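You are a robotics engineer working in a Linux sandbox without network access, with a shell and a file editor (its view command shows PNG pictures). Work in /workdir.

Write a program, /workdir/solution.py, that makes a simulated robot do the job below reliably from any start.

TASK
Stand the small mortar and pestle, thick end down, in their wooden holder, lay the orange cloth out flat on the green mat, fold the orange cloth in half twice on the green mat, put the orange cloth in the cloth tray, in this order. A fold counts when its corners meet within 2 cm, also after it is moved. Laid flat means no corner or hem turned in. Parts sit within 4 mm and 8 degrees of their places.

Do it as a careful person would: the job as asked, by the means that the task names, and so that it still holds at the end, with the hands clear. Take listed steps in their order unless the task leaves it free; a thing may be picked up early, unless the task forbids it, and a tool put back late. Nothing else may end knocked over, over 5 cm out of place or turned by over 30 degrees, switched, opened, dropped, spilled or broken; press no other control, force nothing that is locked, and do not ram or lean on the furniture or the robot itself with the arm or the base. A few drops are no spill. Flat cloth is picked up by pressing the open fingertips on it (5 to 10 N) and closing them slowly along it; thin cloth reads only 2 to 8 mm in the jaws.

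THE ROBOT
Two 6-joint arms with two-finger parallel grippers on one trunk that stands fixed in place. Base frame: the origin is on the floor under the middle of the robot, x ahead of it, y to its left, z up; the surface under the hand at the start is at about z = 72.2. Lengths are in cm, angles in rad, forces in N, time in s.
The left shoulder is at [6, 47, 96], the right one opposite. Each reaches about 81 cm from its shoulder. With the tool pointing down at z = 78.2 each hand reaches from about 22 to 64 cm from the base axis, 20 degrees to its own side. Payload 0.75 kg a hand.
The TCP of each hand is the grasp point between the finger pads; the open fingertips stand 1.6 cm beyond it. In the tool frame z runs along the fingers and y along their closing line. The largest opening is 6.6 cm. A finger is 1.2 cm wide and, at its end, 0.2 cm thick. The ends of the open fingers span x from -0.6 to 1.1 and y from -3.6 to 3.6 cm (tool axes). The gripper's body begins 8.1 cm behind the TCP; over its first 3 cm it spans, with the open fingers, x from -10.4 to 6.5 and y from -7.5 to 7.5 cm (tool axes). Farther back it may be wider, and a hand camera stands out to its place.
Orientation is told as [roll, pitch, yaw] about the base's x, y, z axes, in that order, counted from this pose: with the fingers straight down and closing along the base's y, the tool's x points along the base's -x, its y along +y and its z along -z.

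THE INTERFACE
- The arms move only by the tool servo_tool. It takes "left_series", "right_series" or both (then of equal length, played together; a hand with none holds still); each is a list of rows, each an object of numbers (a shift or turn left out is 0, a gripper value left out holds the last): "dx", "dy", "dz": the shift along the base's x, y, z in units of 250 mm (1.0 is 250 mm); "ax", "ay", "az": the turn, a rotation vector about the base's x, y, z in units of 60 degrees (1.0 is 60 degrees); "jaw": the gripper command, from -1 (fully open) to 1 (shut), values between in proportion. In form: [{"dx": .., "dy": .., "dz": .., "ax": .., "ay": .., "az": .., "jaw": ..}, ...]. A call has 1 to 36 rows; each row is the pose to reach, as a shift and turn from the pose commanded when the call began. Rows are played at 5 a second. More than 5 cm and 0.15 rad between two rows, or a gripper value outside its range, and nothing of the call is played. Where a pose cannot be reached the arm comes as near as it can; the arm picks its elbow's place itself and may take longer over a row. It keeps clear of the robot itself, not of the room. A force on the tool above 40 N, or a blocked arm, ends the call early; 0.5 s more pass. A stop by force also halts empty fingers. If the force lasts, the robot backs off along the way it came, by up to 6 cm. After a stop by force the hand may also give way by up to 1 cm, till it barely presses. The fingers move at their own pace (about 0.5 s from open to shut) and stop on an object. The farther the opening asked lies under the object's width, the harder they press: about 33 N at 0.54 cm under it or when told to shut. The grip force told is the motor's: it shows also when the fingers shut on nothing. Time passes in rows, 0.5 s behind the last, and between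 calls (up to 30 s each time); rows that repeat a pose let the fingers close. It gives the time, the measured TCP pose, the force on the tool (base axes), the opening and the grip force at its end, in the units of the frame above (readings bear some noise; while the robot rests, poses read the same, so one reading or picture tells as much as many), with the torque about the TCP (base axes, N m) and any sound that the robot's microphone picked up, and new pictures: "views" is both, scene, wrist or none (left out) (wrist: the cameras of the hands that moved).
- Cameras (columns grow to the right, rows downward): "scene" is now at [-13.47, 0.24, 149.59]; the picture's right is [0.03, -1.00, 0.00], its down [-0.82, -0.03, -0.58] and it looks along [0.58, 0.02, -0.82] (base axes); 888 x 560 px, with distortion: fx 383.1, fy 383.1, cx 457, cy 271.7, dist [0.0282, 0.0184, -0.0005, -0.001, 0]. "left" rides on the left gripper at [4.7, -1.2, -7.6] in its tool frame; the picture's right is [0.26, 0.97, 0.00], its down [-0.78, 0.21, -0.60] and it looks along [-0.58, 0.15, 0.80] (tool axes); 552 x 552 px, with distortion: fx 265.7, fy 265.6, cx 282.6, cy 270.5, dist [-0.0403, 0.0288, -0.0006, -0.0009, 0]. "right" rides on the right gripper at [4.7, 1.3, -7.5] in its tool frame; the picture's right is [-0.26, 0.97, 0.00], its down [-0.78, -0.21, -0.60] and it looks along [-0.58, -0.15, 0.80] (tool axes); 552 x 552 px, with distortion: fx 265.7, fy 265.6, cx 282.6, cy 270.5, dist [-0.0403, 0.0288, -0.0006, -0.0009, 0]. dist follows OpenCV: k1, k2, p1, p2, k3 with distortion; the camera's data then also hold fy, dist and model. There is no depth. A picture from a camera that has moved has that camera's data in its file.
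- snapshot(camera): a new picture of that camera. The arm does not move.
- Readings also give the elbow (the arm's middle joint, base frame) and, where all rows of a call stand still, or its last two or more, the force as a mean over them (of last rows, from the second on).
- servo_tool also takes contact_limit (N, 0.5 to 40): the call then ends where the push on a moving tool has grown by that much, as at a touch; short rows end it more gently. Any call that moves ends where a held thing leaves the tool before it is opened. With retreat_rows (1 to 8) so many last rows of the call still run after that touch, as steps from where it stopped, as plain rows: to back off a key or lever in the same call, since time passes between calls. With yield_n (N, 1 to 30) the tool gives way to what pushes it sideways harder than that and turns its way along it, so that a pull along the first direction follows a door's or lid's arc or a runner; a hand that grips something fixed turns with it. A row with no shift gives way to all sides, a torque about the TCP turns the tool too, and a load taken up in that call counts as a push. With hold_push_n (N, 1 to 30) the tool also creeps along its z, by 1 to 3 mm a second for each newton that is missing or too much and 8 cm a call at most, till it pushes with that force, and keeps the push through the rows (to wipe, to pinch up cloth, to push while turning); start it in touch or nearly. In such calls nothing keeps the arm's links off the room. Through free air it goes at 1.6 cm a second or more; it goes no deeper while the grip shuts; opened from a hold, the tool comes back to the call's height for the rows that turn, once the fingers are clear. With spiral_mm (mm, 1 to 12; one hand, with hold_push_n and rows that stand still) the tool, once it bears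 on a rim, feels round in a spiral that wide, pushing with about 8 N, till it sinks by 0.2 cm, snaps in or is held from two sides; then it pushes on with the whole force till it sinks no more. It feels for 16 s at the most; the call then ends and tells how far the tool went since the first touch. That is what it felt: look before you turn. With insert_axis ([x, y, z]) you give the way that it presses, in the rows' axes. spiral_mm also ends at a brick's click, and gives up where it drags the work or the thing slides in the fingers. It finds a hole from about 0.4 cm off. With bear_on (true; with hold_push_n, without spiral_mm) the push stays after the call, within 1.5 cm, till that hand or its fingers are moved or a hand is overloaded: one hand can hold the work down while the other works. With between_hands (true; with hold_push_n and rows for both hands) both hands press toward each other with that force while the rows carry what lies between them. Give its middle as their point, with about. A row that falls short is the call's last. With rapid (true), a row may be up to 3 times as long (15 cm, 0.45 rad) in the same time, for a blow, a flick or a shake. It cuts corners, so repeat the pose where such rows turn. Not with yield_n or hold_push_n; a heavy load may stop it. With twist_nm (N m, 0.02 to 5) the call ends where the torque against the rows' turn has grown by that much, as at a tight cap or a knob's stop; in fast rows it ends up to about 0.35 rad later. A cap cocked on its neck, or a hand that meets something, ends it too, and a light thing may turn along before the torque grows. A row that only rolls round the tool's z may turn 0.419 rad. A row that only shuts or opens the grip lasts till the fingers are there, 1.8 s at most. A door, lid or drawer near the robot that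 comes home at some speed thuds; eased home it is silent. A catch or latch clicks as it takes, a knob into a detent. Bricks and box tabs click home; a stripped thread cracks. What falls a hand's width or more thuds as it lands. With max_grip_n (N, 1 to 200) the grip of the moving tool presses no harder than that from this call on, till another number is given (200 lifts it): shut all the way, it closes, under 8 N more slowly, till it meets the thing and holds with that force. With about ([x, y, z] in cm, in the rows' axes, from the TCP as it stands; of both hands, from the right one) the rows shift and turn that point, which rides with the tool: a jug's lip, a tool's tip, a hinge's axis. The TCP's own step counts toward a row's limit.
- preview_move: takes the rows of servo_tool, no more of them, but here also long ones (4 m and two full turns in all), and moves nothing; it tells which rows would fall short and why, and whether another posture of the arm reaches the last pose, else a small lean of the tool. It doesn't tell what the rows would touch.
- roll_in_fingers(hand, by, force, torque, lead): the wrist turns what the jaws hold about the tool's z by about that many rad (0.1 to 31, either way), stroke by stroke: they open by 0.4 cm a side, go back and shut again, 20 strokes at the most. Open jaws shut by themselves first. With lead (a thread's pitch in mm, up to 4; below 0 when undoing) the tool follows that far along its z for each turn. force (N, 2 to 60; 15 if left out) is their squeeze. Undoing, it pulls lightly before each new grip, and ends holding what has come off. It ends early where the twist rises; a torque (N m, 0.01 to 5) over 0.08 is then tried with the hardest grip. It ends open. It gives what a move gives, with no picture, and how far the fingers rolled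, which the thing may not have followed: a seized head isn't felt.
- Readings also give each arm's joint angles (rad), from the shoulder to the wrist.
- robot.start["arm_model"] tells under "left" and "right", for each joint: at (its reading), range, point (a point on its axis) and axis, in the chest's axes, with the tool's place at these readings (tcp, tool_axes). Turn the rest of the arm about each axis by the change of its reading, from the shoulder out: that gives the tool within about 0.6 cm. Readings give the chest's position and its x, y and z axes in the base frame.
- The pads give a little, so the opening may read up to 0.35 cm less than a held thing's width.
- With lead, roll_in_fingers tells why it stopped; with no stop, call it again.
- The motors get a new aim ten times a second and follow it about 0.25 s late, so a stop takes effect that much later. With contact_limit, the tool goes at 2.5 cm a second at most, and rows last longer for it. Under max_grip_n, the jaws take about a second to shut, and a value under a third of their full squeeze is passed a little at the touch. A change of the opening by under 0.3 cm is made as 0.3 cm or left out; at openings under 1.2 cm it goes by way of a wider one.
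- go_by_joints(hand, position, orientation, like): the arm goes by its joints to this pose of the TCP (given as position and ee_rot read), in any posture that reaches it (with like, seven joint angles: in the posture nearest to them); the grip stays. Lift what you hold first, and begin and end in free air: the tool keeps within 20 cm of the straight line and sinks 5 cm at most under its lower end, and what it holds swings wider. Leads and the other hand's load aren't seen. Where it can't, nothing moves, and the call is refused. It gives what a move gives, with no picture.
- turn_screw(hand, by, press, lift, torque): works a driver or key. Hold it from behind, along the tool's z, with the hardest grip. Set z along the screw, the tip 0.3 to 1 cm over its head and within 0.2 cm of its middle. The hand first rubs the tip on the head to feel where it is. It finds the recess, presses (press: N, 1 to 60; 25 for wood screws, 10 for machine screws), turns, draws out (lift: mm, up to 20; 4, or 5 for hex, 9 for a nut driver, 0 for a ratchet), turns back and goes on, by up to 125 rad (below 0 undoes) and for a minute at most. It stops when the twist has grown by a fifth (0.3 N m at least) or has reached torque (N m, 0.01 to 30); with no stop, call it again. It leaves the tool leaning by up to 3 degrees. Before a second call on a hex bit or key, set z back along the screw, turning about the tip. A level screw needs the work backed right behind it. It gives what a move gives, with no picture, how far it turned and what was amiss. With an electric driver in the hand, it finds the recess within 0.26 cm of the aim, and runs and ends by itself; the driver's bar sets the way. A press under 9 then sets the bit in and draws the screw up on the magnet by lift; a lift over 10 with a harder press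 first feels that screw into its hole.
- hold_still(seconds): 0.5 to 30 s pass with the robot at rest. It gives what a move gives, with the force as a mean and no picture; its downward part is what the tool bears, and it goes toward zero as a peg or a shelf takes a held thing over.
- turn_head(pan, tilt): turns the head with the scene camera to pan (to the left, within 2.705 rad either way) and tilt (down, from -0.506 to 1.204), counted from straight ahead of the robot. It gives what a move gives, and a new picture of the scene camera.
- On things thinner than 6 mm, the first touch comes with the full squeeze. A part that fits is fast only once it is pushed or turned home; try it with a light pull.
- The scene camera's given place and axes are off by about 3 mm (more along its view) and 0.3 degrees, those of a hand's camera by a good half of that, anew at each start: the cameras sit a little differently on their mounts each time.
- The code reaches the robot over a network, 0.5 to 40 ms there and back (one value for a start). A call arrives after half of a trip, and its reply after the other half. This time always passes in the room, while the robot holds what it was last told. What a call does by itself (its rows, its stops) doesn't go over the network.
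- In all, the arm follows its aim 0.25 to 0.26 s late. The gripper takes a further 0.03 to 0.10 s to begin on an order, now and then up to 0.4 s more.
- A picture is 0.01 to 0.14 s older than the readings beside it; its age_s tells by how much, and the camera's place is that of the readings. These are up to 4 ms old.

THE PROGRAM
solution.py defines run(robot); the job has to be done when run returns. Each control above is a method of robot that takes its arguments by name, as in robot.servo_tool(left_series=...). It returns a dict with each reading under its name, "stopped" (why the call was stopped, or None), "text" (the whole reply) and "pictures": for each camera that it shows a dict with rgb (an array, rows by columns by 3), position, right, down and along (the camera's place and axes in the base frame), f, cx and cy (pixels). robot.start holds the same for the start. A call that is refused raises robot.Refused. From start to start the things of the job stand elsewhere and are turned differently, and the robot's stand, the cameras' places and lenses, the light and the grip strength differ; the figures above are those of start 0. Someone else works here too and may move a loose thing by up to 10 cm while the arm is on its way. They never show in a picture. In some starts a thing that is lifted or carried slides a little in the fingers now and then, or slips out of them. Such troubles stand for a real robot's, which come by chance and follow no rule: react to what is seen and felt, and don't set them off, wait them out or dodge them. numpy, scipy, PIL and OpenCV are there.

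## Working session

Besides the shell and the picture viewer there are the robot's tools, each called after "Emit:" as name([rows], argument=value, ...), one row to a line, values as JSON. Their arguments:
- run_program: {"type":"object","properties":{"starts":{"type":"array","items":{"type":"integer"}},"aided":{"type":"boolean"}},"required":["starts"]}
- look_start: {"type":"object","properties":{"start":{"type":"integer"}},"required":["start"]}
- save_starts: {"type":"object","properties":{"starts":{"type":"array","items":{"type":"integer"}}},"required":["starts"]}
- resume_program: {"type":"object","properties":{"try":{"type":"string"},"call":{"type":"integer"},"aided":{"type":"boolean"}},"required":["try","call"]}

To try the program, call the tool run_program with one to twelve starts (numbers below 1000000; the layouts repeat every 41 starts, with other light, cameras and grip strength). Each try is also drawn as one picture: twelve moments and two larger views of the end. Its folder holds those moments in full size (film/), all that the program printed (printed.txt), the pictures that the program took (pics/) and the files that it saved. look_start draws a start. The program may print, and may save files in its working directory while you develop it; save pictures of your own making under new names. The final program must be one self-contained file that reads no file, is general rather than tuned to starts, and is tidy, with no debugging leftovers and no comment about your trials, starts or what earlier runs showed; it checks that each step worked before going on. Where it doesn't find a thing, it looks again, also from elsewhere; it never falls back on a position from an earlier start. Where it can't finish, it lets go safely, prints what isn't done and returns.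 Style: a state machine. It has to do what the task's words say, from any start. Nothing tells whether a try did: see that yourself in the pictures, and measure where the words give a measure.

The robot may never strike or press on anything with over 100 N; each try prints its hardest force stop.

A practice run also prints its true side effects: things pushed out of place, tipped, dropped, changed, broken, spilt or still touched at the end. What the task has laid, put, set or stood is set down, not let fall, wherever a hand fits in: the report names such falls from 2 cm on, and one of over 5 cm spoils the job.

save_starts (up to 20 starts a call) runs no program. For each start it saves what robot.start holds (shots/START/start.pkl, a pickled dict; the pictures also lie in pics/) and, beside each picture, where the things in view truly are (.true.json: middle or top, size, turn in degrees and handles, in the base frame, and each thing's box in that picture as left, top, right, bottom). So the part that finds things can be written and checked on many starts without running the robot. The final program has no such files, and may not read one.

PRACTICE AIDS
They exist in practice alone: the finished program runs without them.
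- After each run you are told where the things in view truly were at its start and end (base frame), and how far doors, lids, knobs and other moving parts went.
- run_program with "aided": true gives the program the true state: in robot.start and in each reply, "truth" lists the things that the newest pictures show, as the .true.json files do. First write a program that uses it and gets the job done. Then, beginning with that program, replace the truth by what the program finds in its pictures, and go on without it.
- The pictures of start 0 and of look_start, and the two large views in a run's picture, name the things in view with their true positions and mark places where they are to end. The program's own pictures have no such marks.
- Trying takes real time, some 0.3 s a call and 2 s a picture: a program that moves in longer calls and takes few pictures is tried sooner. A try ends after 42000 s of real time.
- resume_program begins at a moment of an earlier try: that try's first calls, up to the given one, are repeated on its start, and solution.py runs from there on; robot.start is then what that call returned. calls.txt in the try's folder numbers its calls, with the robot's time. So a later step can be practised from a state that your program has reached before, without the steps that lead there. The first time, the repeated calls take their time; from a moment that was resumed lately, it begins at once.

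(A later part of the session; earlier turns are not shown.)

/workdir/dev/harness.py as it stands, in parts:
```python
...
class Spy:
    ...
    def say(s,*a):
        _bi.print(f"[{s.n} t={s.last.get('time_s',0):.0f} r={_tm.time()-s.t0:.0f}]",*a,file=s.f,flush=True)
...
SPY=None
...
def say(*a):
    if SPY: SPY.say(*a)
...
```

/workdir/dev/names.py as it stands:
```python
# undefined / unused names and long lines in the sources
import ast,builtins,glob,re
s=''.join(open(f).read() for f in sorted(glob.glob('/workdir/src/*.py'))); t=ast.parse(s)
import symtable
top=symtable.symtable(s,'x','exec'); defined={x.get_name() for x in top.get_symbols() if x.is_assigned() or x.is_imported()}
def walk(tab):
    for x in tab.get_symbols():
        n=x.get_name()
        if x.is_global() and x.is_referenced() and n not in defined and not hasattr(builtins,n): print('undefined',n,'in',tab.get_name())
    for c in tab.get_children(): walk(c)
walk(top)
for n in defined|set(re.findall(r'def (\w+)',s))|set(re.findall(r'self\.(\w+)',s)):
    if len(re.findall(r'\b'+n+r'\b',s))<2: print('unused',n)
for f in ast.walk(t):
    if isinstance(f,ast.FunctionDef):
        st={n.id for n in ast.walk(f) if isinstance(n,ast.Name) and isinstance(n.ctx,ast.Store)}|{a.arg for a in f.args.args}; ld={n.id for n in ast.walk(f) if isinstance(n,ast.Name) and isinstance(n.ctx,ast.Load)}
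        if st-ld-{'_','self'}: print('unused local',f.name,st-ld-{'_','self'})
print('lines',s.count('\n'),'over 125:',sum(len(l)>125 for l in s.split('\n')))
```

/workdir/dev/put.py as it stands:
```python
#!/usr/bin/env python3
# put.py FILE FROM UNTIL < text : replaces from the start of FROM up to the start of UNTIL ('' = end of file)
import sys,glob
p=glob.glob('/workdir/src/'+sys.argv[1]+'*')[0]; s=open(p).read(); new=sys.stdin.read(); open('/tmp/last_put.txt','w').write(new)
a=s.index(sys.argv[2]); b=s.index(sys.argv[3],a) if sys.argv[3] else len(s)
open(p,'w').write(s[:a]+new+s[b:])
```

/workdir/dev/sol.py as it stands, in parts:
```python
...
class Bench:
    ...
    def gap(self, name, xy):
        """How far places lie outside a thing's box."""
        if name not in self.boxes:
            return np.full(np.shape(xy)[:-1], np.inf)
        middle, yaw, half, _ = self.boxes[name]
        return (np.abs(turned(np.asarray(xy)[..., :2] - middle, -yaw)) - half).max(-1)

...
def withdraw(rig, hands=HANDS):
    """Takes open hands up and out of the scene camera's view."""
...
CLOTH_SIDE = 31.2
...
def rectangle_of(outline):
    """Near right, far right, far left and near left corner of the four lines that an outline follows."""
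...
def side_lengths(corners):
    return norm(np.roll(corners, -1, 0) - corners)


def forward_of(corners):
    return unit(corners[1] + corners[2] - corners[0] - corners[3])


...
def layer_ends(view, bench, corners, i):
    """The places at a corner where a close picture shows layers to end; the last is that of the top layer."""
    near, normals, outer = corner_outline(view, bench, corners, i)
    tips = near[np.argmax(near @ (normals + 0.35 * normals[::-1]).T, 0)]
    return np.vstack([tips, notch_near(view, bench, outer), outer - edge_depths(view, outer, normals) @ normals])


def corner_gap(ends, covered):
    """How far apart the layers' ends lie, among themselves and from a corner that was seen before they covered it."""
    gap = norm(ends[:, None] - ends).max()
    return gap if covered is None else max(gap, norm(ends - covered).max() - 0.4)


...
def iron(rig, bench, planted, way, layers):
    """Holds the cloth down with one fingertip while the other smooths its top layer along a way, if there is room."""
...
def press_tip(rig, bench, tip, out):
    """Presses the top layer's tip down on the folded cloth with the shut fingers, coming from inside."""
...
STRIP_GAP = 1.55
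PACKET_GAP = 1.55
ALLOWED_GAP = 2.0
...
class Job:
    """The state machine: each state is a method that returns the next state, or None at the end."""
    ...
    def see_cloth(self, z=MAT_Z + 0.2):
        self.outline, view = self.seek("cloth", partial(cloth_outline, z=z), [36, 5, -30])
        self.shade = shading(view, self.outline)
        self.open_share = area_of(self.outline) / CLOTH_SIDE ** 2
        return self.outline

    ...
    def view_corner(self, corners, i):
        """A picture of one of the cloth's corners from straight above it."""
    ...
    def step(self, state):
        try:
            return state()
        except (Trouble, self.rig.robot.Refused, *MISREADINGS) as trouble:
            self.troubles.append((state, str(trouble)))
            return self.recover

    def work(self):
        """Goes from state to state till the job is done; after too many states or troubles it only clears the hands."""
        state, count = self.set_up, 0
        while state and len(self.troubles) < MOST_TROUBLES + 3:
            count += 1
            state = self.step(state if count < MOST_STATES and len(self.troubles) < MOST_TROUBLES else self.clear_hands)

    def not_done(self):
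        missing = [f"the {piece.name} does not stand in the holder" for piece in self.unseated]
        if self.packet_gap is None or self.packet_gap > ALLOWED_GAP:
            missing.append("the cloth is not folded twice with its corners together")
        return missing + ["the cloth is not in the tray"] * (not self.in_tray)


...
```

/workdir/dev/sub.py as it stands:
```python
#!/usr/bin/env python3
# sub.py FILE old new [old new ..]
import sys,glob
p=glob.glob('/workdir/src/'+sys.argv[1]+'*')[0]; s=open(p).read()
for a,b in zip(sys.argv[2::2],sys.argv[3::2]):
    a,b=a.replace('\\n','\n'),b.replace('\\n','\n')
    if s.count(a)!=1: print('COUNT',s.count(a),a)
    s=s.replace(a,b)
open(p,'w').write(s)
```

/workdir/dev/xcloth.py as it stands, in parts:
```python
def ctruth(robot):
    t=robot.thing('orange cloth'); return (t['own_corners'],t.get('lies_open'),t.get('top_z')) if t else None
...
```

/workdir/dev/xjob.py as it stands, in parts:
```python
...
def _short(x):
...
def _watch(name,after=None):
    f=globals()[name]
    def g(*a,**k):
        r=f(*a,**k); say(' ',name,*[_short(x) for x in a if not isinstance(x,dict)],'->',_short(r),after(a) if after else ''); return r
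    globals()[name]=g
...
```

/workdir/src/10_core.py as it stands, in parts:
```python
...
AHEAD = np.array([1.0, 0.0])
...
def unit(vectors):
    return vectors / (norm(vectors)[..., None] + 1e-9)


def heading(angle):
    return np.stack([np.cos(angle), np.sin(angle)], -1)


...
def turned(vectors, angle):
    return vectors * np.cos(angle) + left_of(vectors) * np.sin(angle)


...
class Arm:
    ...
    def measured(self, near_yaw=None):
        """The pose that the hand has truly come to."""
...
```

```bash
cd /workdir && cat dev/harness.py dev/xjob.py dev/seq.py
```

```text
# ---- development harness
import pickle as _pk, time as _tm, os as _os, glob as _gl, builtins as _bi, traceback as _tb
np.set_printoptions(precision=2, suppress=True, linewidth=200)
class Spy:
    def __init__(s, robot):
        s._r=robot; s.start=robot.start; s.Refused=robot.Refused; s.n=0; s.last=robot.start; s.truth=robot.start.get('truth')
        s.f=open('log.txt','w'); s.t0=_tm.time(); _os.makedirs('v',exist_ok=True); s.rig=None
    def say(s,*a):
        _bi.print(f"[{s.n} t={s.last.get('time_s',0):.0f} r={_tm.time()-s.t0:.0f}]",*a,file=s.f,flush=True)
    def __getattr__(s,name):
        def call(**kw):
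            s.n+=1
            rep=getattr(s._r,name)(**kw); s.last={**s.last,'truth':None,**rep}
            if rep.get('truth'): s.truth=rep['truth']
            if rep.get('stopped'): s.say('STOPPED',rep['stopped'])
            for l in rep['text'].split('\n'):
                if not l.startswith(('taken','stopped in','stops so','time_s','left_','right_','chest','head','left joints','right joints')) and l.strip(): s.say('TEXT',l[:200])
            with open('trace.txt','a') as f:
                _bi.print(s.n,name,rep.get('time_s'),*[f"| {h[0]} {rep.get(h+'_position')} F{rep.get(h+'_contact_force')} w{rep.get(h+'_grip_width')}" for h in HANDS if h+'_series' in kw],kw.get('camera',''),file=f)
            return rep
        return call
    def thing(s,name):
        return next((t for t in (s.truth or []) if name in t['name']),None)
SPY=None
NOTHING=None
def say(*a):
    if SPY: SPY.say(*a)
_look=Rig.look
def _spy_look(self,camera):
    v=_look(self,camera)
    d=dict(v.__dict__); d['rgb']=cv2.imencode('.png',v.rgb[...,::-1],[cv2.IMWRITE_PNG_COMPRESSION,1])[1]
    d['truth']=SPY.last.get('truth'); d['hands']={h:(a.measured(),a.width) for h,a in self.arms.items()}
    _pk.dump(d,open(f'v/{SPY.n:03d}_{camera}.pkl','wb'))
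    return v
Rig.look=_spy_look
class _P(_pk.Pickler):
    def persistent_id(s,o):
        if isinstance(o,Spy): return 'SPY'
        if '<locals>' in getattr(o,'__qualname__',''): return 'NOTHING'
        if isinstance(o,Piece): return o.name.upper()
        if isinstance(o,type) and globals().get(o.__name__) is o and o.__module__==Rig.__module__: return o.__name__
class _U(_pk.Unpickler):
    def persistent_load(s,k): return globals()[k]
def _key(rep): return '%s_%s_%s'%(*[ '%.0f'%sum(x*w for x,w in zip(rep[h+'_position'],(1,1,1))) for h in HANDS], '%.3f'%rep['head pan, tilt'][0])
def checkpoint(obj,tag):
    _os.makedirs('ck',exist_ok=True)
    _P(open(f'ck/{SPY.n:03d}.pkl','wb')).dump(obj); say('checkpoint',tag)
def restore(path):
    return _U(open(path,'rb')).load()
def run(robot):
    global SPY
    SPY=Spy(robot)
    try: main(SPY)
    except Exception:
        say(_tb.format_exc()[-900:]); _bi.print(_tb.format_exc()[-90:])
    say('end')
import functools as _ft
def _short(x):
    if isinstance(x,np.ndarray): return x.round(2).ravel().tolist() if x.size<13 else f'<{len(x)}>'
    if isinstance(x,(list,tuple)): return [_short(y) for y in x] if len(x)<9 else '..'
    if isinstance(x,Piece): return x.name
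    if isinstance(x,dict): return {_short(k):_short(y) for k,y in x.items()}
    if isinstance(x,(float,np.floating)): return round(float(x),2)
    if isinstance(x,Pinch): return ('P',x.hand[0],_short(x.spot),_short(x.out),_short(x.lean),x.facing)
    if isinstance(x,(Rig,Bench,View,Job)): return ''
    return getattr(x,'__name__',x)
def _watch(name,after=None):
    f=globals()[name]
    def g(*a,**k):
        r=f(*a,**k); say(' ',name,*[_short(x) for x in a if not isinstance(x,dict)],'->',_short(r),after(a) if after else ''); return r
    globals()[name]=g
_ws=lambda a:[x.width for x in a[0].arms.values()]
def _rel(rig,hand):
    t=ctruth(SPY)
    if not t: return None
    m=rig.arms[hand].measured(); d=np.array(t[0])-m[:3]; i=np.argmin(norm(d))
    return (int(i),(d[i]@tool_axes(m)).round(1).tolist()) if norm(d[i])<8 else None
_rels=lambda a:[(h[0],a[0].arms[h].width,_rel(a[0],h)) for h in a[1]]
_watch('tip_near'); _watch('slip_out',lambda a:ctruth(SPY)); _watch('left_behind'); _watch('twirl'); _watch('iron'); _watch('slide'); _watch('take_hems'); _watch('carry',_rels)
_watch('work_fingers',lambda a:(_rels(a),[round(p.__self__.bite,2) for p in a[1].values() if hasattr(p,'__self__')]))
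_see=Job.see_cloth
def _see2(self,*a,**k):
    o=_see(self,*a,**k); m=''
    try: c=rectangle_of(o); m=_short([side_lengths(c),depth_inside(o,c)])
    except Exception: pass
    say('LOOK',round(area_of(o)),m,ctruth(SPY)); return o
Job.see_cloth=_see2
_watch('tucks_of')
def probe(rig):
    for n in (8,3,200):
        rig.grip(dict.fromkeys(HANDS,0.0),steps=4,max_grip_n=n); say('probe',n,_ws([rig]))
def pairs(c):
    c=np.array(c); o=np.argsort(c[:,2],kind='stable'); out=[]
    for i in o:
        j=next(j for j in o if norm(c[i]-c[j])<9)
        if j!=i: out.append((int(i),int(j),*(c[i]-c[j]).round(1).tolist()))
    return out,round(float(max(norm(a-b) for a in c for b in c if norm(a-b)<9)),1)
def _see3(self,*a):
    o=_see2(self,*a); t=ctruth(SPY)
    if t and t[1]<0.6 and t[2]<75.5: say('PAIRS',*pairs(t[0]))
    return o
Job.see_cloth=_see3
_watch('layer_ends'); _watch('corner_gap',lambda a:ctruth(SPY) and pairs(ctruth(SPY)[0])); _watch('corner_turned_in',lambda a:ctruth(SPY))
import sys,glob,re
AB=dict(set_up='',survey='sv',find_piece='',relay_piece='r',seat_piece='s',check_seat='',judge_cloth='',draw_out='D',lay_from_tip='',spread='S',lay_from_side='',smooth='M',centre_on_mat='',fold_once='F1',fold_again='F2',check_strip='',check_packet='',put_in_tray='T',check_tray='',check_holder='H',clear_hands='end',recover='',put_back='pb')
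for d in sorted(glob.glob('/workdir/runs/'+sys.argv[1])):
    out=[];last=None;st=''
    for l in open(d+'/log.txt'):
        n=re.match(r'\[(\d+) t=(\d+) r=(\d+)\]',l)
        if not n: continue
        if m:=re.search(r'checkpoint (\w+)',l):
            st=m[1]; a=AB.get(st,st)
            if a: out.append(a+(f'@{n[1]}' if a[0] in 'FMT' or len(a)>3 else ''))
        elif (m:=re.search(r'LOOK (\d+).*\]\], ([\d.]+), [\d.]+\)',l)) and st=='judge_cloth': out.append(f'{float(m[2])*100:.0f}')
        elif m:=re.search(r'corner_gap.*-> ([\d.]+) (?:.*, ([\d.]+)\))?',l): out.append(f'[{float(m[1]):.1f}/{m[2]}]')
        elif m:=re.search(r'TROUBLE \w+ (.*) @',l): out.append('!'+m[1][:42]+'!')
        elif (m:=re.search(r'PAIRS.* ([\d.]+)$',l)) and st=='check_tray': out.append('='+m[1])
        elif 'CUT' in l: out.append('CUT')
    print(d.split('start')[-1],f'r={n[3]}:',re.sub(r'( \w+ ![^!]*!)\1+',r'\1..',' '.join(out))[:700])
```

```bash
cd /workdir && python3 dev/sub.py 45 '    for angle, side, swerve in product((1.45, 1.3, 1.1), (1, -1), (0.0, 0.5, -0.5, 1.0, -1.0)):' '    sides = sorted((1, -1), key=lambda side: -bench.gap("pestle", foot[:2] + (0, 4 * side)))\n    for side, angle, swerve in product(sides, (1.45, 1.3, 1.1), (0.0, 0.5, -0.5, 1.0, -1.0)):'
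python3 dev/sub.py 60 'def gauge_holds(rig, bench, pinches, corners):' 'def gauge_holds(rig, bench, pinches, corners, usual_overhangs):' \
 '    for pinch, far, length in zip(pinches, rectangle_of(outline)[[2, 1]], side_lengths(corners)[[2, 0]]):' '    far_corners, lengths = rectangle_of(outline)[[2, 1]], side_lengths(corners)[[2, 0]]\n    for pinch, far, length, usual in zip(pinches, far_corners, lengths, usual_overhangs):' \
 '        gauged, usual = np.clip(length - (fingers - far) @ pinch.out - 0.5, 0.5, 4.0), 0.4 + 0.9 * pinch.layers' '        gauged = np.clip(length - (fingers - far) @ pinch.out - 0.5, 0.5, 4.0)' \
 'np.arange(5.0, 12.6, 1.25)' 'np.arange(4.6, 12.6, 0.85)' 'opened.along > 1.3' 'opened.along > 1.05' \
 '    gauge_holds(rig, bench, (opened, closed), corners)\n' '    gauge_holds(rig, bench, (opened, closed), corners, (2.1, 1.0))\n    if hems_apart(rig.look("left"), bench, opened) > 1.35:\n        raise Trouble("the layers of the cloth slid apart")\n' \
 'def left_behind(view, pinch):' 'def hems_apart(view, bench, pinch):\n    """How far the upper of two held layers lies inside the lower along the side that runs away from the hold."""\n    side = hem_near(view, bench, pinch.spot - 3 * pinch.along - 1.2 * pinch.out, -pinch.along)\n    return edge_depths(view, side, np.array([-pinch.along, pinch.out]))[0]\n\n\ndef left_behind(view, pinch):' \
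 'def astride(rig, bench, hands, places, way, z):' 'def astride(rig, bench, hands, places, way, z, ignoring=("cloth",)):' \
 '        if all(bench.has_room(each, FULL_OPENING) and rig.arms[hand].can_take(raised(each, -0.5)) for each in poses):' '        if all(bench.has_room(each, FULL_OPENING, ignoring) and rig.arms[hand].can_take(each + pose((0, 0), -0.5, 0, tilt * way))\n               for each in poses for tilt in (0.0, 0.08)):' \
 'def gauge_holds(' 'def take_pleat(rig, bench, outline):\n    """Pinches the cloth up wherever the open fingertips find room on it, in the tray too."""\n    places = places_inside(outline, 2.0, 2.0)\n    places = places[np.abs(bench.gap("tray", places)) > 5]\n    for xy, way in product(places[np.argsort(-depth_inside(outline, places))[:12]], CIRCLE[:60:15]):\n        hand, start = astride(rig, bench, HANDS, [xy], way, bench.floor(xy) + 2 * LAYER, ("cloth", "tray"))\n        if hand:\n            touch_down(rig, {hand: start}, FULL_OPENING)\n            work_fingers(rig, {hand: lambda opening: start}, np.linspace(FULL_OPENING, 0, 12), PINCH_FORCE)\n            return carry(rig, {hand: raised(start, 8)}, speed=8)\n    raise Trouble("no part of the cloth is within reach")\n\n\ndef gauge_holds('
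python3 dev/sub.py 80 '        if not choices:\n            raise Trouble("no tip of the cloth is within reach")\n        take_hems(rig, bench, [min(choices, key=lambda choice: choice[0])[1]])' '        if choices:\n            take_hems(rig, bench, [min(choices, key=lambda choice: choice[0])[1]])\n        else:\n            take_pleat(rig, bench, outline)' \
 'gauge_holds(self.rig, self.bench, pinches, corners)' 'gauge_holds(self.rig, self.bench, pinches, corners, (1.3, 1.3))' 'MOST_TROUBLES = 14' 'MOST_TROUBLES = 30' 'PACKET_GAP = 1.55' 'PACKET_GAP = 1.6' \
 '    def view_corner(self, corners, i):\n        """A picture of one of the cloth'"'"'s corners from straight above it."""\n        hand = "left" if i > 1 else "right"' '    def view_corner(self, corners, i, aside=0.0):\n        """A picture of one of the cloth'"'"'s corners from above it."""\n        hand = "left" if i > 1 and not self.in_tray else "right"' 'pose(corners[i] + 2.1 * inward, MAT_Z + 7' 'pose(corners[i] + 2.1 * inward + aside, MAT_Z + 7'
python3 dev/put.py 80 '    def fold_gap(self, layers):' '    # ------------------------------------------------------------ putting the cloth away' <<'E'
    def iron_corners(self, indices, length):
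        """Smooths far corners of the folded cloth; returns all its corners, or None if it hasn't the size it should."""
        corners = rectangle_of(self.see_cloth())
        for i in indices:
            way = turned(forward_of(corners), 0.6 if i == 2 else -0.6)
            iron(self.rig, self.bench, corners[i] - 7 * way, way, 2)
        corners = rectangle_of(self.see_cloth())
        return corners if np.abs(side_lengths(corners) - [CLOTH_SIDE / 2, length] * 2).max() < 3 else None

    def ends_at(self, corners, i, aside=0.0):
        return layer_ends(self.view_corner(corners, i, aside), self.bench, corners, i)

    def gap_at(self, corners, i, aside=0.0):
        return corner_gap(self.ends_at(corners, i, aside), self.covered_corners.get(i))

    def start_over(self, laid_along):
        withdraw(self.rig)
        self.laid_along, self.folded, self.in_tray, self.nudges = laid_along, False, False, 0
        self.spread_from, self.smoothed, self.slid, self.rounds = [], [], 0, 0

    def check_strip(self):
        """A first fold that leaves no margin for the second is opened again."""
        corners = self.iron_corners((1, 2), CLOTH_SIDE)
        if corners is not None and all(self.gap_at(corners, i) < STRIP_GAP + 0.05 * self.refolds for i in (2, 1)):
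            withdraw(self.rig)
            return self.fold_again
        self.refolds += 1
        self.start_over(-AHEAD)
        return self.spread

    def check_packet(self):
        """Presses the four corners together, and measures them from the side on which their height widens the gap."""
        corners, widest = self.iron_corners([2], CLOTH_SIDE / 2), min(PACKET_GAP + 0.02 * self.refolds, ALLOWED_GAP)
        if corners is not None:
            *lower, top = self.ends_at(corners, 2)
            press_tip(self.rig, self.bench, top, unit(corners[2] - corners[0]))
            aside = 4.5 * unit(max(lower - top, key=norm))
            self.folded = self.gap_at(corners, 2, aside) < widest and self.gap_at(corners, 1) < ALLOWED_GAP
        if self.folded:
            return self.put_in_tray
        self.refolds += 1
        self.start_over(heading(-0.75 * np.pi))
        return self.draw_out

E
python3 dev/sub.py 80 'self.covered_corners, self.packet_gap, self.refolds = {}, None, 0' 'self.covered_corners, self.folded, self.refolds = {}, False, 0' \
 '        if self.packet_gap is None or self.packet_gap > ALLOWED_GAP:' '        if not self.folded:' \
 '        if self.in_tray:\n            return self.check_holder' '        if self.in_tray:\n            return self.check_corners' \
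 '    def check_holder(self):' '    def check_corners(self):\n        """Makes sure that the four corners have stayed together on their way into the tray."""\n        if self.gap_at(rectangle_of(self.outline), 3) < ALLOWED_GAP + 0.1:\n            return self.check_holder\n        self.start_over(np.zeros(2))\n        return self.judge_cloth\n\n    def check_holder(self):'
sed -n '/^def unit/,/^def /p;/^def pose/,/^def /p' src/10_core.py
cat > dev/e37.py <<'E'
def tc(tag): say('TC',tag,ctruth(SPY) and ctruth(SPY)[0])
_fold=Job.fold; _so=slip_out; _tn=tip_near; _fg=Job.iron_corners
def _fold2(self,pinches,ahead):
    say('VAR','f%d'%pinches[0].layers); SPY.seen=[]; _fold(self,pinches,ahead)
def tip_near(*a):
    r=_tn(*a)
    if len(a)>3 and a[3]==6.0:
        SPY.seen.append(r)
        if len(SPY.seen)==2: say('SEEN',_short(SPY.seen)); tc('look1')
    return r
def slip_out(rig,way):
    tc('look2'); tc('held'); say('HANDS',_short([a.measured() for a in rig.arms.values()]))
    _so(rig,way); tc('free')
def _fg2(self,*w):
    r=_fg(self,*w); tc('ironed'); return r
Job.fold=_fold2; Job.iron_corners=_fg2
_watch('gauge_holds',lambda a:('OVER',[round(float(p.overhang),2) for p in a[2]])); _watch('hems_apart'); _watch('take_pleat')
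E
sed -i "s/check_holder='H'/check_corners='',check_holder='H'/; s/        elif 'CUT' in l/        elif m:=re.search(r'hems_apart.*-> ([\\\\d.]+)',l): out.append(f'h{float(m[1]):.1f}')\n        elif 'CUT' in l/" dev/seq.py
dev/b; python3 dev/names.py; grep -n 'checkpoint' runs/098_start218/log.txt | sed -n '28,40p'
```

```text
def unit(vectors):
    return vectors / (norm(vectors)[..., None] + 1e-9)


def heading(angle):
def pose(xy, z, yaw=0.0, lean=(0.0, 0.0)):
    """Place of the point between the fingertips, yaw, and the way the fingers lean from straight down."""
    return np.array([xy[0], xy[1], z, yaw, lean[0], lean[1]], float)


def raised(base, by):
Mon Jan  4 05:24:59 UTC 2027
lines 2274 over 125: 8
162:[248 t=330 r=862] checkpoint spread
167:[255 t=346 r=928] checkpoint lay_from_side
170:[260 t=357 r=976] checkpoint judge_cloth
173:[262 t=362 r=981] checkpoint smooth
182:[276 t=391 r=1061] checkpoint judge_cloth
186:[278 t=395 r=1066] checkpoint smooth
193:[286 t=412 r=1117] checkpoint judge_cloth
196:[288 t=415 r=1121] checkpoint centre_on_mat
199:[294 t=426 r=1141] checkpoint centre_on_mat
200:[294 t=426 r=1141] checkpoint fold_once
218:[309 t=452 r=1277] checkpoint check_strip
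232:[330 t=500 r=1362] checkpoint fold_again
267:[370 t=559 r=1659] checkpoint check_packet
```

```bash
cd /workdir && python3 dev/sub.py 80 '            return self.survey if self.bench else self.set_up\n' '            return self.survey if self.bench else self.set_up\n        if self.in_tray:\n            return self.check_tray\n'
cat > dev/e43.py <<'E'
DEV_STATES=999; DEV_REAL=7200
def main(robot):
    job=Job(robot); job.work(); say('NOTDONE',job.not_done())
    for _ in range(3):
        if _tm.time()-SPY.t0<DEV_REAL-1800 and job.in_tray:
            job.refolds=0; job.start_over(np.zeros(2)); state=job.judge_cloth
            while state and len(job.troubles)<20: state=job.step(state)
E
dev/b dev/e43.py; python3 dev/names.py
```

```text
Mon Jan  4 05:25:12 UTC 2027
lines 2276 over 125: 8
```

Emit:
run_program(starts=[229,230,231,232,233,234,246,247,248,249,250,251], aided=true)

```text
start 229: the program ran to its end; ended at 3305 s after 1666 calls; force stops 0; side effects: none; picture: runs/101_start229/film.png
truly, at the start (base frame, cm): small cream mortar middle [26.5, 34.6, 73.7], turned -98.0 degrees; small cream pestle middle [31.6, 43.9, 75.5], turned 171.0 degrees; orange cloth middle [44.3, 43.6, 74.3], its own corners [[50.4, 43.7, 72.6], [44.3, 34.5, 72.1], [38.8, 43.2, 73.4], [43.5, 56.9, 72.1]], 20% lying open; green mat top [41.5, 8.0, 72.2], turned -90.0 degrees; cloth tray top [45.0, -24.5, 72.4], turned -90.0 degrees; wooden mortar holder middle [28.0, -23.5, 73.7], turned -90.0 degrees; cloth tray middle [45.0, -24.5, 73.2], turned -90.0 degrees
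truly, at the end (base frame, cm): small cream mortar middle [28.1, -19.0, 74.5], turned -92.0 degrees; small cream pestle middle [28.2, -27.9, 76.3], turned 172.0 degrees; orange cloth middle [44.8, 13.8, 72.8], its own corners [[48.0, 35.1, 72.1], [37.3, 7.3, 73.0], [44.9, -5.2, 72.3], [43.3, 9.4, 73.5]], 42% lying open; green mat top [41.5, 8.0, 72.2], turned -90.0 degrees; cloth tray top [45.0, -24.5, 72.4], turned -90.0 degrees; wooden mortar holder middle [28.1, -23.2, 73.7], turned -90.0 degrees; cloth tray middle [45.0, -24.5, 73.2], turned -90.0 degrees

start 230: the program ran to its end; ended at 3503 s after 1828 calls; force stops 0; side effects: none; picture: runs/101_start230/film.png
truly, at the start (base frame, cm): small cream mortar middle [22.4, 32.0, 73.7], turned -85.0 degrees; small cream pestle middle [27.9, 29.2, 75.5], turned 91.0 degrees; orange cloth middle [40.1, 38.3, 74.0], its own corners [[45.6, 35.0, 72.1], [37.1, 31.1, 72.1], [50.0, 36.7, 74.7], [42.9, 52.0, 72.1]], 27% lying open; green mat top [36.5, 3.0, 72.2], turned -90.0 degrees; cloth tray top [40.0, -29.5, 72.4], turned -90.0 degrees; cloth tray middle [40.0, -29.5, 73.2], turned -90.0 degrees; wooden mortar holder middle [23.0, -28.5, 73.7], turned -90.0 degrees; leaflet middle [71.1, 6.0, 85.3], turned 90.0 degrees
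truly, at the end (base frame, cm): small cream mortar middle [23.1, -24.2, 74.5], turned -86.0 degrees; small cream pestle middle [23.1, -33.2, 76.3], turned 91.0 degrees; orange cloth middle [40.3, -29.0, 72.9], its own corners [[32.6, -22.0, 73.3], [32.3, -22.2, 73.3], [32.2, -22.1, 72.7], [32.2, -22.8, 73.2]], 26% lying open; green mat top [36.5, 3.0, 72.2], turned -90.0 degrees; cloth tray top [39.8, -29.7, 72.4], turned -90.0 degrees; wooden mortar holder middle [23.1, -28.5, 73.7], turned -90.0 degrees; cloth tray middle [39.8, -29.7, 73.2], turned -90.0 degrees

start 231: the program ran to its end; ended at 3169 s after 1567 calls; force stops 0; side effects: none; picture: runs/101_start231/film.png
truly, at the start (base frame, cm): small cream mortar middle [30.4, 38.4, 73.7], turned -175.0 degrees; small cream pestle middle [36.5, 48.8, 75.5], turned 119.0 degrees; orange cloth middle [45.7, 37.7, 74.0], its own corners [[51.0, 32.7, 72.9], [42.3, 31.0, 72.1], [45.5, 35.7, 80.7], [52.6, 50.1, 72.1]], 24% lying open; green mat top [41.5, 3.0, 72.2], turned -90.0 degrees; cloth tray top [45.0, -29.5, 72.4], turned -90.0 degrees; wooden mortar holder middle [28.0, -28.5, 73.7], turned -90.0 degrees; cloth tray middle [45.0, -29.5, 73.2], turned -90.0 degrees
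truly, at the end (base frame, cm): small cream mortar middle [28.2, -24.1, 74.5], turned -177.0 degrees; small cream pestle middle [28.2, -33.1, 76.3], turned 119.0 degrees; orange cloth middle [45.1, -30.4, 72.9], its own corners [[38.8, -22.2, 73.3], [38.3, -23.0, 74.1], [37.9, -22.5, 72.6], [38.1, -22.4, 72.7]], 26% lying open; green mat top [41.5, 3.0, 72.2], turned -90.0 degrees; cloth tray top [44.7, -30.0, 72.4], turned -89.0 degrees; wooden mortar holder middle [28.1, -28.4, 73.7], turned -90.0 degrees; cloth tray middle [44.7, -30.0, 73.2], turned -89.0 degrees

start 232: the program ran to its end; ended at 2578 s after 1354 calls; force stops 0; side effects: none; picture: runs/101_start232/film.png
truly, at the start (base frame, cm): small cream mortar middle [29.4, 37.3, 73.7], turned -62.0 degrees; small cream pestle middle [24.2, 47.9, 75.5], turned 59.0 degrees; orange cloth middle [46.8, 40.9, 74.4], its own corners [[53.6, 37.8, 72.6], [46.1, 33.1, 72.1], [43.5, 36.6, 76.5], [49.0, 53.4, 72.1]], 20% lying open; green mat top [41.5, 8.0, 72.2], turned -90.0 degrees; cloth tray top [45.0, -24.5, 72.4], turned -90.0 degrees; wooden mortar holder middle [28.0, -23.5, 73.7], turned -90.0 degrees; cloth tray middle [45.0, -24.5, 73.2], turned -90.0 degrees
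truly, at the end (base frame, cm): small cream mortar middle [28.1, -19.2, 74.5], turned -61.0 degrees; small cream pestle middle [28.1, -28.1, 76.3], turned 58.0 degrees; orange cloth middle [44.4, -24.8, 72.9], its own corners [[37.4, -17.3, 72.6], [37.3, -16.7, 72.6], [36.9, -17.0, 73.6], [37.0, -17.5, 72.5]], 27% lying open; green mat top [41.5, 8.0, 72.2], turned -90.0 degrees; cloth tray top [45.0, -24.5, 72.4], turned -90.0 degrees; wooden mortar holder middle [28.1, -23.3, 73.7], turned -91.0 degrees; cloth tray middle [45.0, -24.5, 73.2], turned -90.0 degrees

start 233: the program ran to its end; ended at 3203 s after 1610 calls; force stops 0; side effects: none; picture: runs/101_start233/film.png
truly, at the start (base frame, cm): small cream mortar middle [24.0, 21.6, 73.7], turned 74.0 degrees; small cream pestle middle [30.7, 38.6, 75.5], turned -105.0 degrees; orange cloth middle [41.3, 28.0, 74.2], its own corners [[47.6, 24.4, 72.1], [39.8, 19.8, 72.1], [38.5, 30.0, 77.9], [43.3, 41.9, 72.1]], 22% lying open; green mat top [36.5, -7.0, 72.2], turned -90.0 degrees; cloth tray top [40.0, -39.5, 72.4], turned -90.0 degrees; cloth tray middle [40.0, -39.5, 73.2], turned -90.0 degrees; wooden mortar holder middle [23.0, -38.5, 73.7], turned -90.0 degrees; leaflet middle [71.1, -4.0, 85.3], turned 90.0 degrees
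truly, at the end (base frame, cm): small cream mortar middle [22.9, -34.3, 74.5], turned 70.0 degrees; small cream pestle middle [22.9, -43.3, 76.3], turned -112.0 degrees; orange cloth middle [41.3, -40.1, 72.8], its own corners [[34.2, -32.0, 72.7], [34.8, -32.4, 73.5], [34.5, -32.7, 73.4], [34.1, -31.7, 72.5]], 26% lying open; green mat top [36.5, -7.0, 72.2], turned -90.0 degrees; cloth tray top [40.1, -39.9, 72.4], turned -90.0 degrees; wooden mortar holder middle [23.0, -38.5, 73.7], turned -90.0 degrees; cloth tray middle [40.1, -39.9, 73.2], turned -90.0 degrees

start 234: the program ran to its end; ended at 3271 s after 1565 calls; force stops 0; side effects: none; picture: runs/101_start234/film.png
truly, at the start (base frame, cm): small cream mortar middle [30.8, 37.9, 73.7], turned -80.0 degrees; small cream pestle middle [25.8, 45.3, 75.5], turned -67.0 degrees; orange cloth middle [44.9, 42.1, 74.1], its own corners [[51.0, 38.2, 72.1], [42.0, 34.8, 72.1], [40.7, 42.4, 78.9], [50.4, 54.6, 72.2]], 21% lying open; green mat top [41.5, 8.0, 72.2], turned -90.0 degrees; wooden mortar holder middle [28.0, -23.5, 73.7], turned -90.0 degrees; cloth tray middle [45.0, -24.5, 73.2], turned -90.0 degrees
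truly, at the end (base frame, cm): small cream mortar middle [28.0, -19.3, 74.5], turned -88.0 degrees; small cream pestle middle [28.0, -28.2, 76.3], turned -61.0 degrees; orange cloth middle [47.9, 17.7, 72.9], its own corners [[47.2, 37.1, 74.1], [41.3, 19.0, 72.3], [50.3, -4.9, 73.0], [37.5, 18.5, 74.1]], 45% lying open; green mat top [41.5, 8.0, 72.2], turned -90.0 degrees; cloth tray top [45.0, -24.5, 72.4], turned -90.0 degrees; wooden mortar holder middle [28.0, -23.5, 73.7], turned -90.0 degrees; cloth tray middle [45.0, -24.5, 73.2], turned -90.0 degrees

start 246: the program ran to its end; ended at 3543 s after 1730 calls; force stops 0; side effects: none; picture: runs/101_start246/film.png
truly, at the start (base frame, cm): small cream mortar middle [32.1, 36.3, 73.7], turned 0.0 degrees; small cream pestle middle [24.6, 53.8, 75.5], turned 50.0 degrees; orange cloth middle [47.8, 42.5, 74.2], its own corners [[53.9, 39.0, 72.4], [45.2, 35.8, 72.1], [47.1, 39.7, 79.6], [51.4, 54.2, 72.1]], 23% lying open; green mat top [41.5, 8.0, 72.2], turned -90.0 degrees; cloth tray top [45.0, -24.5, 72.4], turned -90.0 degrees; wooden mortar holder middle [28.0, -23.5, 73.7], turned -90.0 degrees; cloth tray middle [45.0, -24.5, 73.2], turned -90.0 degrees
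truly, at the end (base frame, cm): small cream mortar middle [28.1, -19.2, 74.5], turned 1.0 degrees; small cream pestle middle [28.1, -28.3, 76.3], turned 59.0 degrees; orange cloth middle [34.1, 3.0, 72.7], its own corners [[41.4, 10.5, 72.5], [40.3, 11.3, 73.7], [41.0, 11.4, 72.9], [41.7, 9.8, 72.7]], 27% lying open; green mat top [41.5, 8.0, 72.2], turned -90.0 degrees; cloth tray top [45.0, -24.5, 72.4], turned -90.0 degrees; wooden mortar holder middle [28.1, -23.5, 73.7], turned -90.0 degrees; cloth tray middle [45.0, -24.5, 73.2], turned -90.0 degrees

start 247: the program ran to its end; ended at 3512 s after 1720 calls; force stops 1, the hardest at 40 N; side effects: none; picture: runs/101_start247/film.png
truly, at the start (base frame, cm): small cream mortar middle [27.0, 35.4, 73.7], turned -101.0 degrees; small cream pestle middle [26.9, 50.8, 75.5], turned -38.0 degrees; orange cloth middle [40.0, 44.3, 74.1], its own corners [[47.2, 44.2, 72.1], [41.4, 35.3, 72.1], [36.5, 46.5, 77.0], [36.4, 57.1, 72.3]], 20% lying open; green mat top [36.5, 8.0, 72.2], turned -90.0 degrees; cloth tray top [40.0, -24.5, 72.4], turned -90.0 degrees; wooden mortar holder middle [23.0, -23.5, 73.7], turned -90.0 degrees; cloth tray middle [40.0, -24.5, 73.2], turned -90.0 degrees
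truly, at the end (base frame, cm): small cream mortar middle [22.8, -19.3, 74.5], turned -115.0 degrees; small cream pestle middle [22.9, -28.5, 76.3], turned -35.0 degrees; orange cloth middle [33.8, 1.3, 72.8], its own corners [[40.2, 9.4, 72.3], [39.8, 10.0, 73.1], [41.6, 8.5, 72.9], [39.1, 9.9, 72.9]], 27% lying open; green mat top [36.5, 8.0, 72.2], turned -90.0 degrees; cloth tray top [40.0, -24.5, 72.4], turned -90.0 degrees; wooden mortar holder middle [22.9, -23.6, 73.7], turned -90.0 degrees; cloth tray middle [40.0, -24.5, 73.2], turned -90.0 degrees

start 248: the program ran to its end; ended at 3364 s after 1774 calls; force stops 0; side effects: none; picture: runs/101_start248/film.png
truly, at the start (base frame, cm): small cream mortar middle [27.3, 23.6, 73.7], turned -104.0 degrees; small cream pestle middle [28.9, 34.0, 75.5], turned -71.0 degrees; orange cloth middle [34.4, 29.0, 74.3], its own corners [[40.5, 27.0, 72.3], [33.2, 20.1, 72.1], [30.8, 25.4, 75.9], [38.0, 41.0, 72.2]], 20% lying open; green mat top [36.5, -7.0, 72.2], turned -90.0 degrees; cloth tray top [40.0, -39.5, 72.4], turned -90.0 degrees; leaflet middle [71.1, -4.0, 85.3], turned 90.0 degrees; cloth tray middle [40.0, -39.5, 73.2], turned -90.0 degrees; wooden mortar holder middle [23.0, -38.5, 73.7], turned -90.0 degrees
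truly, at the end (base frame, cm): small cream mortar middle [23.1, -34.2, 74.5], turned -124.0 degrees; small cream pestle middle [22.9, -43.3, 76.3], turned -86.0 degrees; orange cloth middle [39.3, -39.8, 72.8], its own corners [[32.2, -31.8, 72.9], [32.2, -31.7, 72.5], [31.7, -32.6, 73.6], [32.0, -32.2, 72.9]], 27% lying open; green mat top [36.5, -7.0, 72.2], turned -90.0 degrees; cloth tray top [40.0, -39.5, 72.4], turned -90.0 degrees; wooden mortar holder middle [23.0, -38.4, 73.7], turned -90.0 degrees; cloth tray middle [40.0, -39.5, 73.2], turned -90.0 degrees

start 249: the program ran to its end; ended at 3624 s after 1805 calls; force stops 0; side effects: none; picture: runs/101_start249/film.png
truly, at the start (base frame, cm): small cream mortar middle [28.4, 29.6, 73.7], turned -89.0 degrees; small cream pestle middle [23.9, 39.4, 75.5], turned 176.0 degrees; orange cloth middle [39.2, 35.7, 73.8], its own corners [[44.5, 31.4, 72.1], [35.0, 28.9, 72.1], [39.9, 28.5, 78.1], [44.3, 47.7, 72.1]], 26% lying open; green mat top [36.5, 3.0, 72.2], turned -90.0 degrees; cloth tray top [40.0, -29.5, 72.4], turned -90.0 degrees; wooden mortar holder middle [23.0, -28.5, 73.7], turned -90.0 degrees; cloth tray middle [40.0, -29.5, 73.2], turned -90.0 degrees
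truly, at the end (base frame, cm): small cream mortar middle [23.1, -24.0, 74.5], turned -90.0 degrees; small cream pestle middle [23.0, -33.0, 76.3], turned 176.0 degrees; orange cloth middle [43.2, -0.4, 72.5], its own corners [[27.1, 14.9, 72.3], [56.9, 14.3, 72.7], [58.9, -15.8, 72.1], [30.5, -14.1, 72.3]], 94% lying open; green mat top [36.5, 3.0, 72.2], turned -90.0 degrees; cloth tray top [40.1, -30.0, 72.4], turned -90.0 degrees; wooden mortar holder middle [23.0, -28.3, 73.7], turned -91.0 degrees; cloth tray middle [40.1, -30.0, 73.2], turned -90.0 degrees

start 250: the program ran to its end; ended at 3441 s after 1771 calls; force stops 0; side effects: none; picture: runs/101_start250/film.png
truly, at the start (base frame, cm): small cream mortar middle [26.1, 21.5, 73.7], turned -74.0 degrees; small cream pestle middle [25.9, 34.0, 75.5], turned -40.0 degrees; orange cloth middle [39.8, 30.0, 74.7], its own corners [[46.4, 27.0, 72.1], [39.9, 20.6, 72.2], [38.6, 25.5, 78.8], [38.2, 43.9, 72.1]], 18% lying open; green mat top [36.5, -7.0, 72.2], turned -90.0 degrees; cloth tray top [40.0, -39.5, 72.4], turned -90.0 degrees; wooden mortar holder middle [23.0, -38.5, 73.7], turned -90.0 degrees; cloth tray middle [40.0, -39.5, 73.2], turned -90.0 degrees
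truly, at the end (base frame, cm): small cream mortar middle [22.9, -34.2, 74.5], turned -74.0 degrees; small cream pestle middle [23.0, -43.3, 76.3], turned -40.0 degrees; orange cloth middle [33.8, 0.9, 72.7], its own corners [[39.9, 9.4, 72.3], [41.0, 8.0, 73.3], [41.2, 8.5, 73.0], [39.9, 9.3, 72.5]], 27% lying open; green mat top [36.5, -7.0, 72.2], turned -90.0 degrees; cloth tray top [40.0, -39.5, 72.4], turned -90.0 degrees; wooden mortar holder middle [23.0, -38.5, 73.7], turned -90.0 degrees; cloth tray middle [40.0, -39.5, 73.2], turned -90.0 degrees

start 251: the program ran to its end; ended at 2452 s after 1309 calls; force stops 0; side effects: none; picture: runs/101_start251/film.png
truly, at the start (base frame, cm): small cream mortar middle [25.4, 21.0, 73.7], turned -96.0 degrees; small cream pestle middle [25.1, 28.3, 75.5], turned -97.0 degrees; orange cloth middle [40.5, 25.7, 73.9], its own corners [[45.3, 21.0, 72.3], [36.0, 20.7, 72.1], [41.4, 18.0, 77.3], [47.0, 36.7, 72.1]], 27% lying open; green mat top [36.5, -7.0, 72.2], turned -90.0 degrees; cloth tray top [40.0, -39.5, 72.4], turned -90.0 degrees; cloth tray middle [40.0, -39.5, 73.2], turned -90.0 degrees; leaflet middle [71.1, -4.0, 85.3], turned 90.0 degrees; wooden mortar holder middle [23.0, -38.5, 73.7], turned -90.0 degrees
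truly, at the end (base frame, cm): small cream mortar middle [22.9, -34.3, 74.5], turned -94.0 degrees; small cream pestle middle [22.9, -43.3, 76.3], turned -94.0 degrees; orange cloth middle [39.2, -40.1, 72.8], its own corners [[30.6, -33.9, 73.3], [30.8, -33.7, 72.8], [30.6, -34.4, 72.7], [30.5, -34.2, 72.5]], 26% lying open; green mat top [36.5, -7.0, 72.2], turned -90.0 degrees; cloth tray top [40.0, -39.5, 72.4], turned -90.0 degrees; wooden mortar holder middle [22.9, -38.4, 73.7], turned -91.0 degrees; cloth tray middle [40.0, -39.5, 73.2], turned -90.0 degrees
```

```bash
cd /workdir; cat > dev/seq2.py <<'E'
import sys,glob,re
for d in sorted(glob.glob('/workdir/runs/'+sys.argv[1])):
    out=[];st='';k=0
    for l in open(d+'/log.txt'):
        n=re.match(r'\[(\d+) t=(\d+) r=(\d+)\]',l)
        if not n: continue
        if m:=re.search(r'checkpoint (\w+)',l):
            st=m[1]
            if st.startswith('lay_'): k+=1
            if st=='fold_once': out.append(f'{k}x F1'); k=0
            if st=='fold_again': out.append(f'F2@{n[1]}')
            if st=='put_in_tray': out.append('T')
            if st=='clear_hands': out.append(f'END(t{n[2]})')
        elif m:=re.search(r'corner_gap.*-> ([\d.]+) (?:.*, ([\d.]+)\))?',l): out.append(f'{float(m[1]):.1f}'+(f'/{m[2]}' if st!='check_strip' and m[2] else ''))
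        elif m:=re.search(r'TROUBLE \w+ (.*) @ (\w+)',l): out.append(f'!{n[1]} '+m[1].replace('the ','').replace('cloth ','')[:26]+':'+m[2][:9]+'!')
        elif m:=re.search(r'hems_apart.*-> ([\d.]+)',l): out.append(f'h{float(m[1]):.1f}')
        elif 'CUT' in l: out.append(f'{k}x CUT')
    print(d.split('start')[-1],f'r={n[3]}:',' '.join(out)[:900])
E
python3 dev/seq2.py '101*'
```

```text
229 r=7253: 4x F1 0.6 1.1 F2@286 h0.4 0.8/0.9 0.9/0.9 T 0.6/0.8 END(t611) !389 right hand cannot reach [3:lay_from_! 6x F1 1.7 1x F1 1.1 0.6 F2@589 h0.0 1.6/1.9 1.6/1.9 T 0.9/1.8 END(t1235) !694 right hand cannot reach [3:lay_from_! 11x F1 1.8 5x F1 1.1 0.8 F2@1248 h0.9 1.6/1.2 4x F1 1.4 1.2 F2@1419 h0.8 3.4/1.5 3x F1 1.0 0.7 F2@1566 h0.7 3.2/1.9 3x CUT
230 r=7450: 3x F1 1.2 1.4 F2@280 h0.9 1.1/1.8 3.0/1.8 4x F1 0.8 3.1 2x F1 0.7 0.9 F2@561 h0.3 0.9/1.4 1.2/1.4 T 0.6/1.3 END(t1139) 7x F1 0.8 0.6 F2@845 h0.3 0.7/1.5 1.4/1.5 T 1.0/1.6 END(t1730) 6x F1 0.8 1.2 F2@1080 h1.1 5x F1 1.7 1x F1 2.5 2x F1 0.8 1.3 F2@1453 h0.7 1.0/1.3 2.0/1.3 2x F1 1.3 1.5 F2@1601 h1.3 1.9/1.4 2x F1 0.6 1.2 F2@1735 h0.8 1.2/0.9 1.2/0.9 T 1.2/0.9 END(t3499)
231 r=6853: !246 there is no room to take c:spread! 8x F1 1.9 3x F1 0.9 0.8 F2@482 h0.3 0.7/1.0 0.8/1.0 T 0.7/0.8 END(t1046) 7x F1 1.3 2.3 1x F1 1.8 2x F1 1.1 1.3 F2@959 h0.9 0.8/1.2 0.8/1.2 T 1.3/1.5 END(t2069) !1072 is not where it was:spread! 13x F1 0.8 1.4 F2@1471 h1.0 1.2/1.7 1.0/1.7 T 1.7/1.6 END(t3166)
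232 r=5847: 4x F1 1.0 0.6 F2@296 h0.0 2.5/1.0 6x F1 0.7 0.7 F2@571 h0.8 0.7/0.9 1.2/0.9 T 0.7/0.9 END(t1179) !681 right hand cannot reach [3:lay_from_! 4x F1 1.2 0.8 F2@772 h0.0 3.8/2.3 !964 is not where it was:spread! 10x F1 0.9 0.5 F2@1123 h0.3 2.6/2.5 2x F1 0.6 0.4 F2@1258 h0.0 0.9/1.3 2.0/1.3 T 0.8/1.2 END(t2575)
233 r=6956: 4x F1 0.8 1.4 F2@329 h0.0 3.6/2.6 5x F1 0.9 1.6 F2@578 h0.6 3.0/2.4 !646 slipped out of fingers:lay_from_! 4x F1 3.3 2x F1 1.2 1.2 F2@876 h0.9 3.4/1.6 8x F1 0.4 1.4 F2@1123 h0.0 2.9/1.5 5x F1 2.4 8x F1 1.8 0.7 F2@1515 h1.2 1.3/1.1 0.9/1.1 T 2.0/1.4 END(t3200)
234 r=7271: 4x F1 0.8 1.5 F2@286 h0.9 1.3/1.5 1.2/1.5 T 2.6/2.2 !383 right hand cannot reach [3:lay_from_! !483 slipped out of fingers:lay_from_! !490 right hand cannot reach [3:lay_from_! 20x F1 1.4 1.7 10x F1 1.3 1.0 F2@1014 h1.5 !1046 layers of slid apart:fold_agai! 2x F1 1.3 0.6 F2@1113 h1.7 !1145 layers of slid apart:fold_agai! 3x F1 1.6 1.8 !1295 hands cannot slide from wh:spread! 14x CUT
246 r=7594: !54 mortar slipped out of fing:relay_pie! 5x F1 0.9 1.4 F2@321 h2.4 !355 layers of slid apart:fold_agai! 12x F1 0.9 0.7 F2@714 h1.1 1.2/1.2 0.5/1.2 T 1.0/1.4 END(t1491) !822 right hand cannot reach [3:lay_from_! 5x F1 1.4 4.3 2x F1 1.7 15x F1 0.8 2.1 7x F1 1.6 2.2 1x F1 0.8 1.0 F2@1673 h0.2 2.5/2.3 0x CUT
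247 r=7373: !50 mortar is not where it was:relay_pie! !76 mortar slipped out of fing:relay_pie! !355 right hand cannot reach [ :lay_from_! !358 stopped in row 7 (right ha:recover! 18x F1 1.2 1.3 F2@844 h1.2 1.5/1.7 1.2/1.7 T 1.5/1.8 END(t1796) !949 right hand cannot reach [3:lay_from_! 16x F1 1.9 3x F1 0.7 0.7 F2@1439 h0.5 2.5/1.1 2x F1 !1554 far corners are not in sig:fold_once! !1567 there is no room to take c:spread! 4x F1 1.0 1.0 F2@1663 h1.1 2.7/2.9 0x CUT
248 r=7109: !76 mortar is not where it was:seat_piec! !100 mortar slipped out of fing:relay_pie! !156 mortar slipped out of fing:seat_piec! 5x F1 2.1 2x F1 1.2 2.3 2x F1 1.4 1.3 F2@638 h0.9 2.5/2.0 !730 there is no room to take c:spread! 4x F1 0.8 0.9 F2@811 h1.2 3.6/2.3 5x F1 3.9 1x F1 1.7 0.6 F2@1055 h1.3 1.8/2.2 !1146 there is no room to take c:spread! 4x F1 2.1 7x F1 0.8 0.8 F2@1491 h0.3 3.6/3.3 3x F1 1.2 0.8 F2@1681 h1.0 1.6/1.7 1.4/1.7 T 1.3/1.5 END(t3361)
249 r=7227: !354 left hand cannot reach [ 2:lay_from_! 24x F1 3.6 3x F1 1.4 1.8 1x F1 1.4 1.0 F2@1167 h1.4 2.4/1.7 3x F1 1.7 2x F1 2.5 3x F1 2.3 !1678 is not where it was:spread! 5x CUT
250 r=7539: 3x F1 0.8 0.8 F2@289 h0.8 2.9/1.0 4x F1 0.5 1.6 3x F1 2.1 !588 slipped out of fingers:lay_from_! 5x F1 1.4 1.4 F2@699 h0.4 1.6/1.5 0.8/1.5 T 1.9/1.7 END(t1463) !809 is not where it was:spread! 5x F1 1.1 1.2 F2@934 h0.5 2.6/1.8 4x F1 4.8 1x F1 0.9 1.2 F2@1187 h0.8 2.5/2.4 2x F1 1.4 0.8 F2@1346 h0.8 4.2/0.9 3x F1 1.0 1.2 F2@1504 h2.5 !1534 layers of slid apart:fold_agai! !1560 there is no room to take c:spread! 5x F1 0.6 1.2 F2@1715 h0.4 2.4/2.0 0x CUT
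251 r=5590: 5x F1 1.1 1.0 F2@510 h0.8 0.7/1.5 3.0/1.5 3x F1 0.7 0.7 F2@662 h0.5 0.5/0.5 0.7/0.5 T 0.5/0.6 END(t1346) 6x F1 0.5 0.9 F2@931 h0.9 2.6/0.9 2x F1 0.9 0.9 F2@1082 h0.9 1.8/1.9 2x F1 0.7 0.2 F2@1213 h0.6 0.8/0.8 0.8/0.8 T 0.7/0.9 END(t2449)
```

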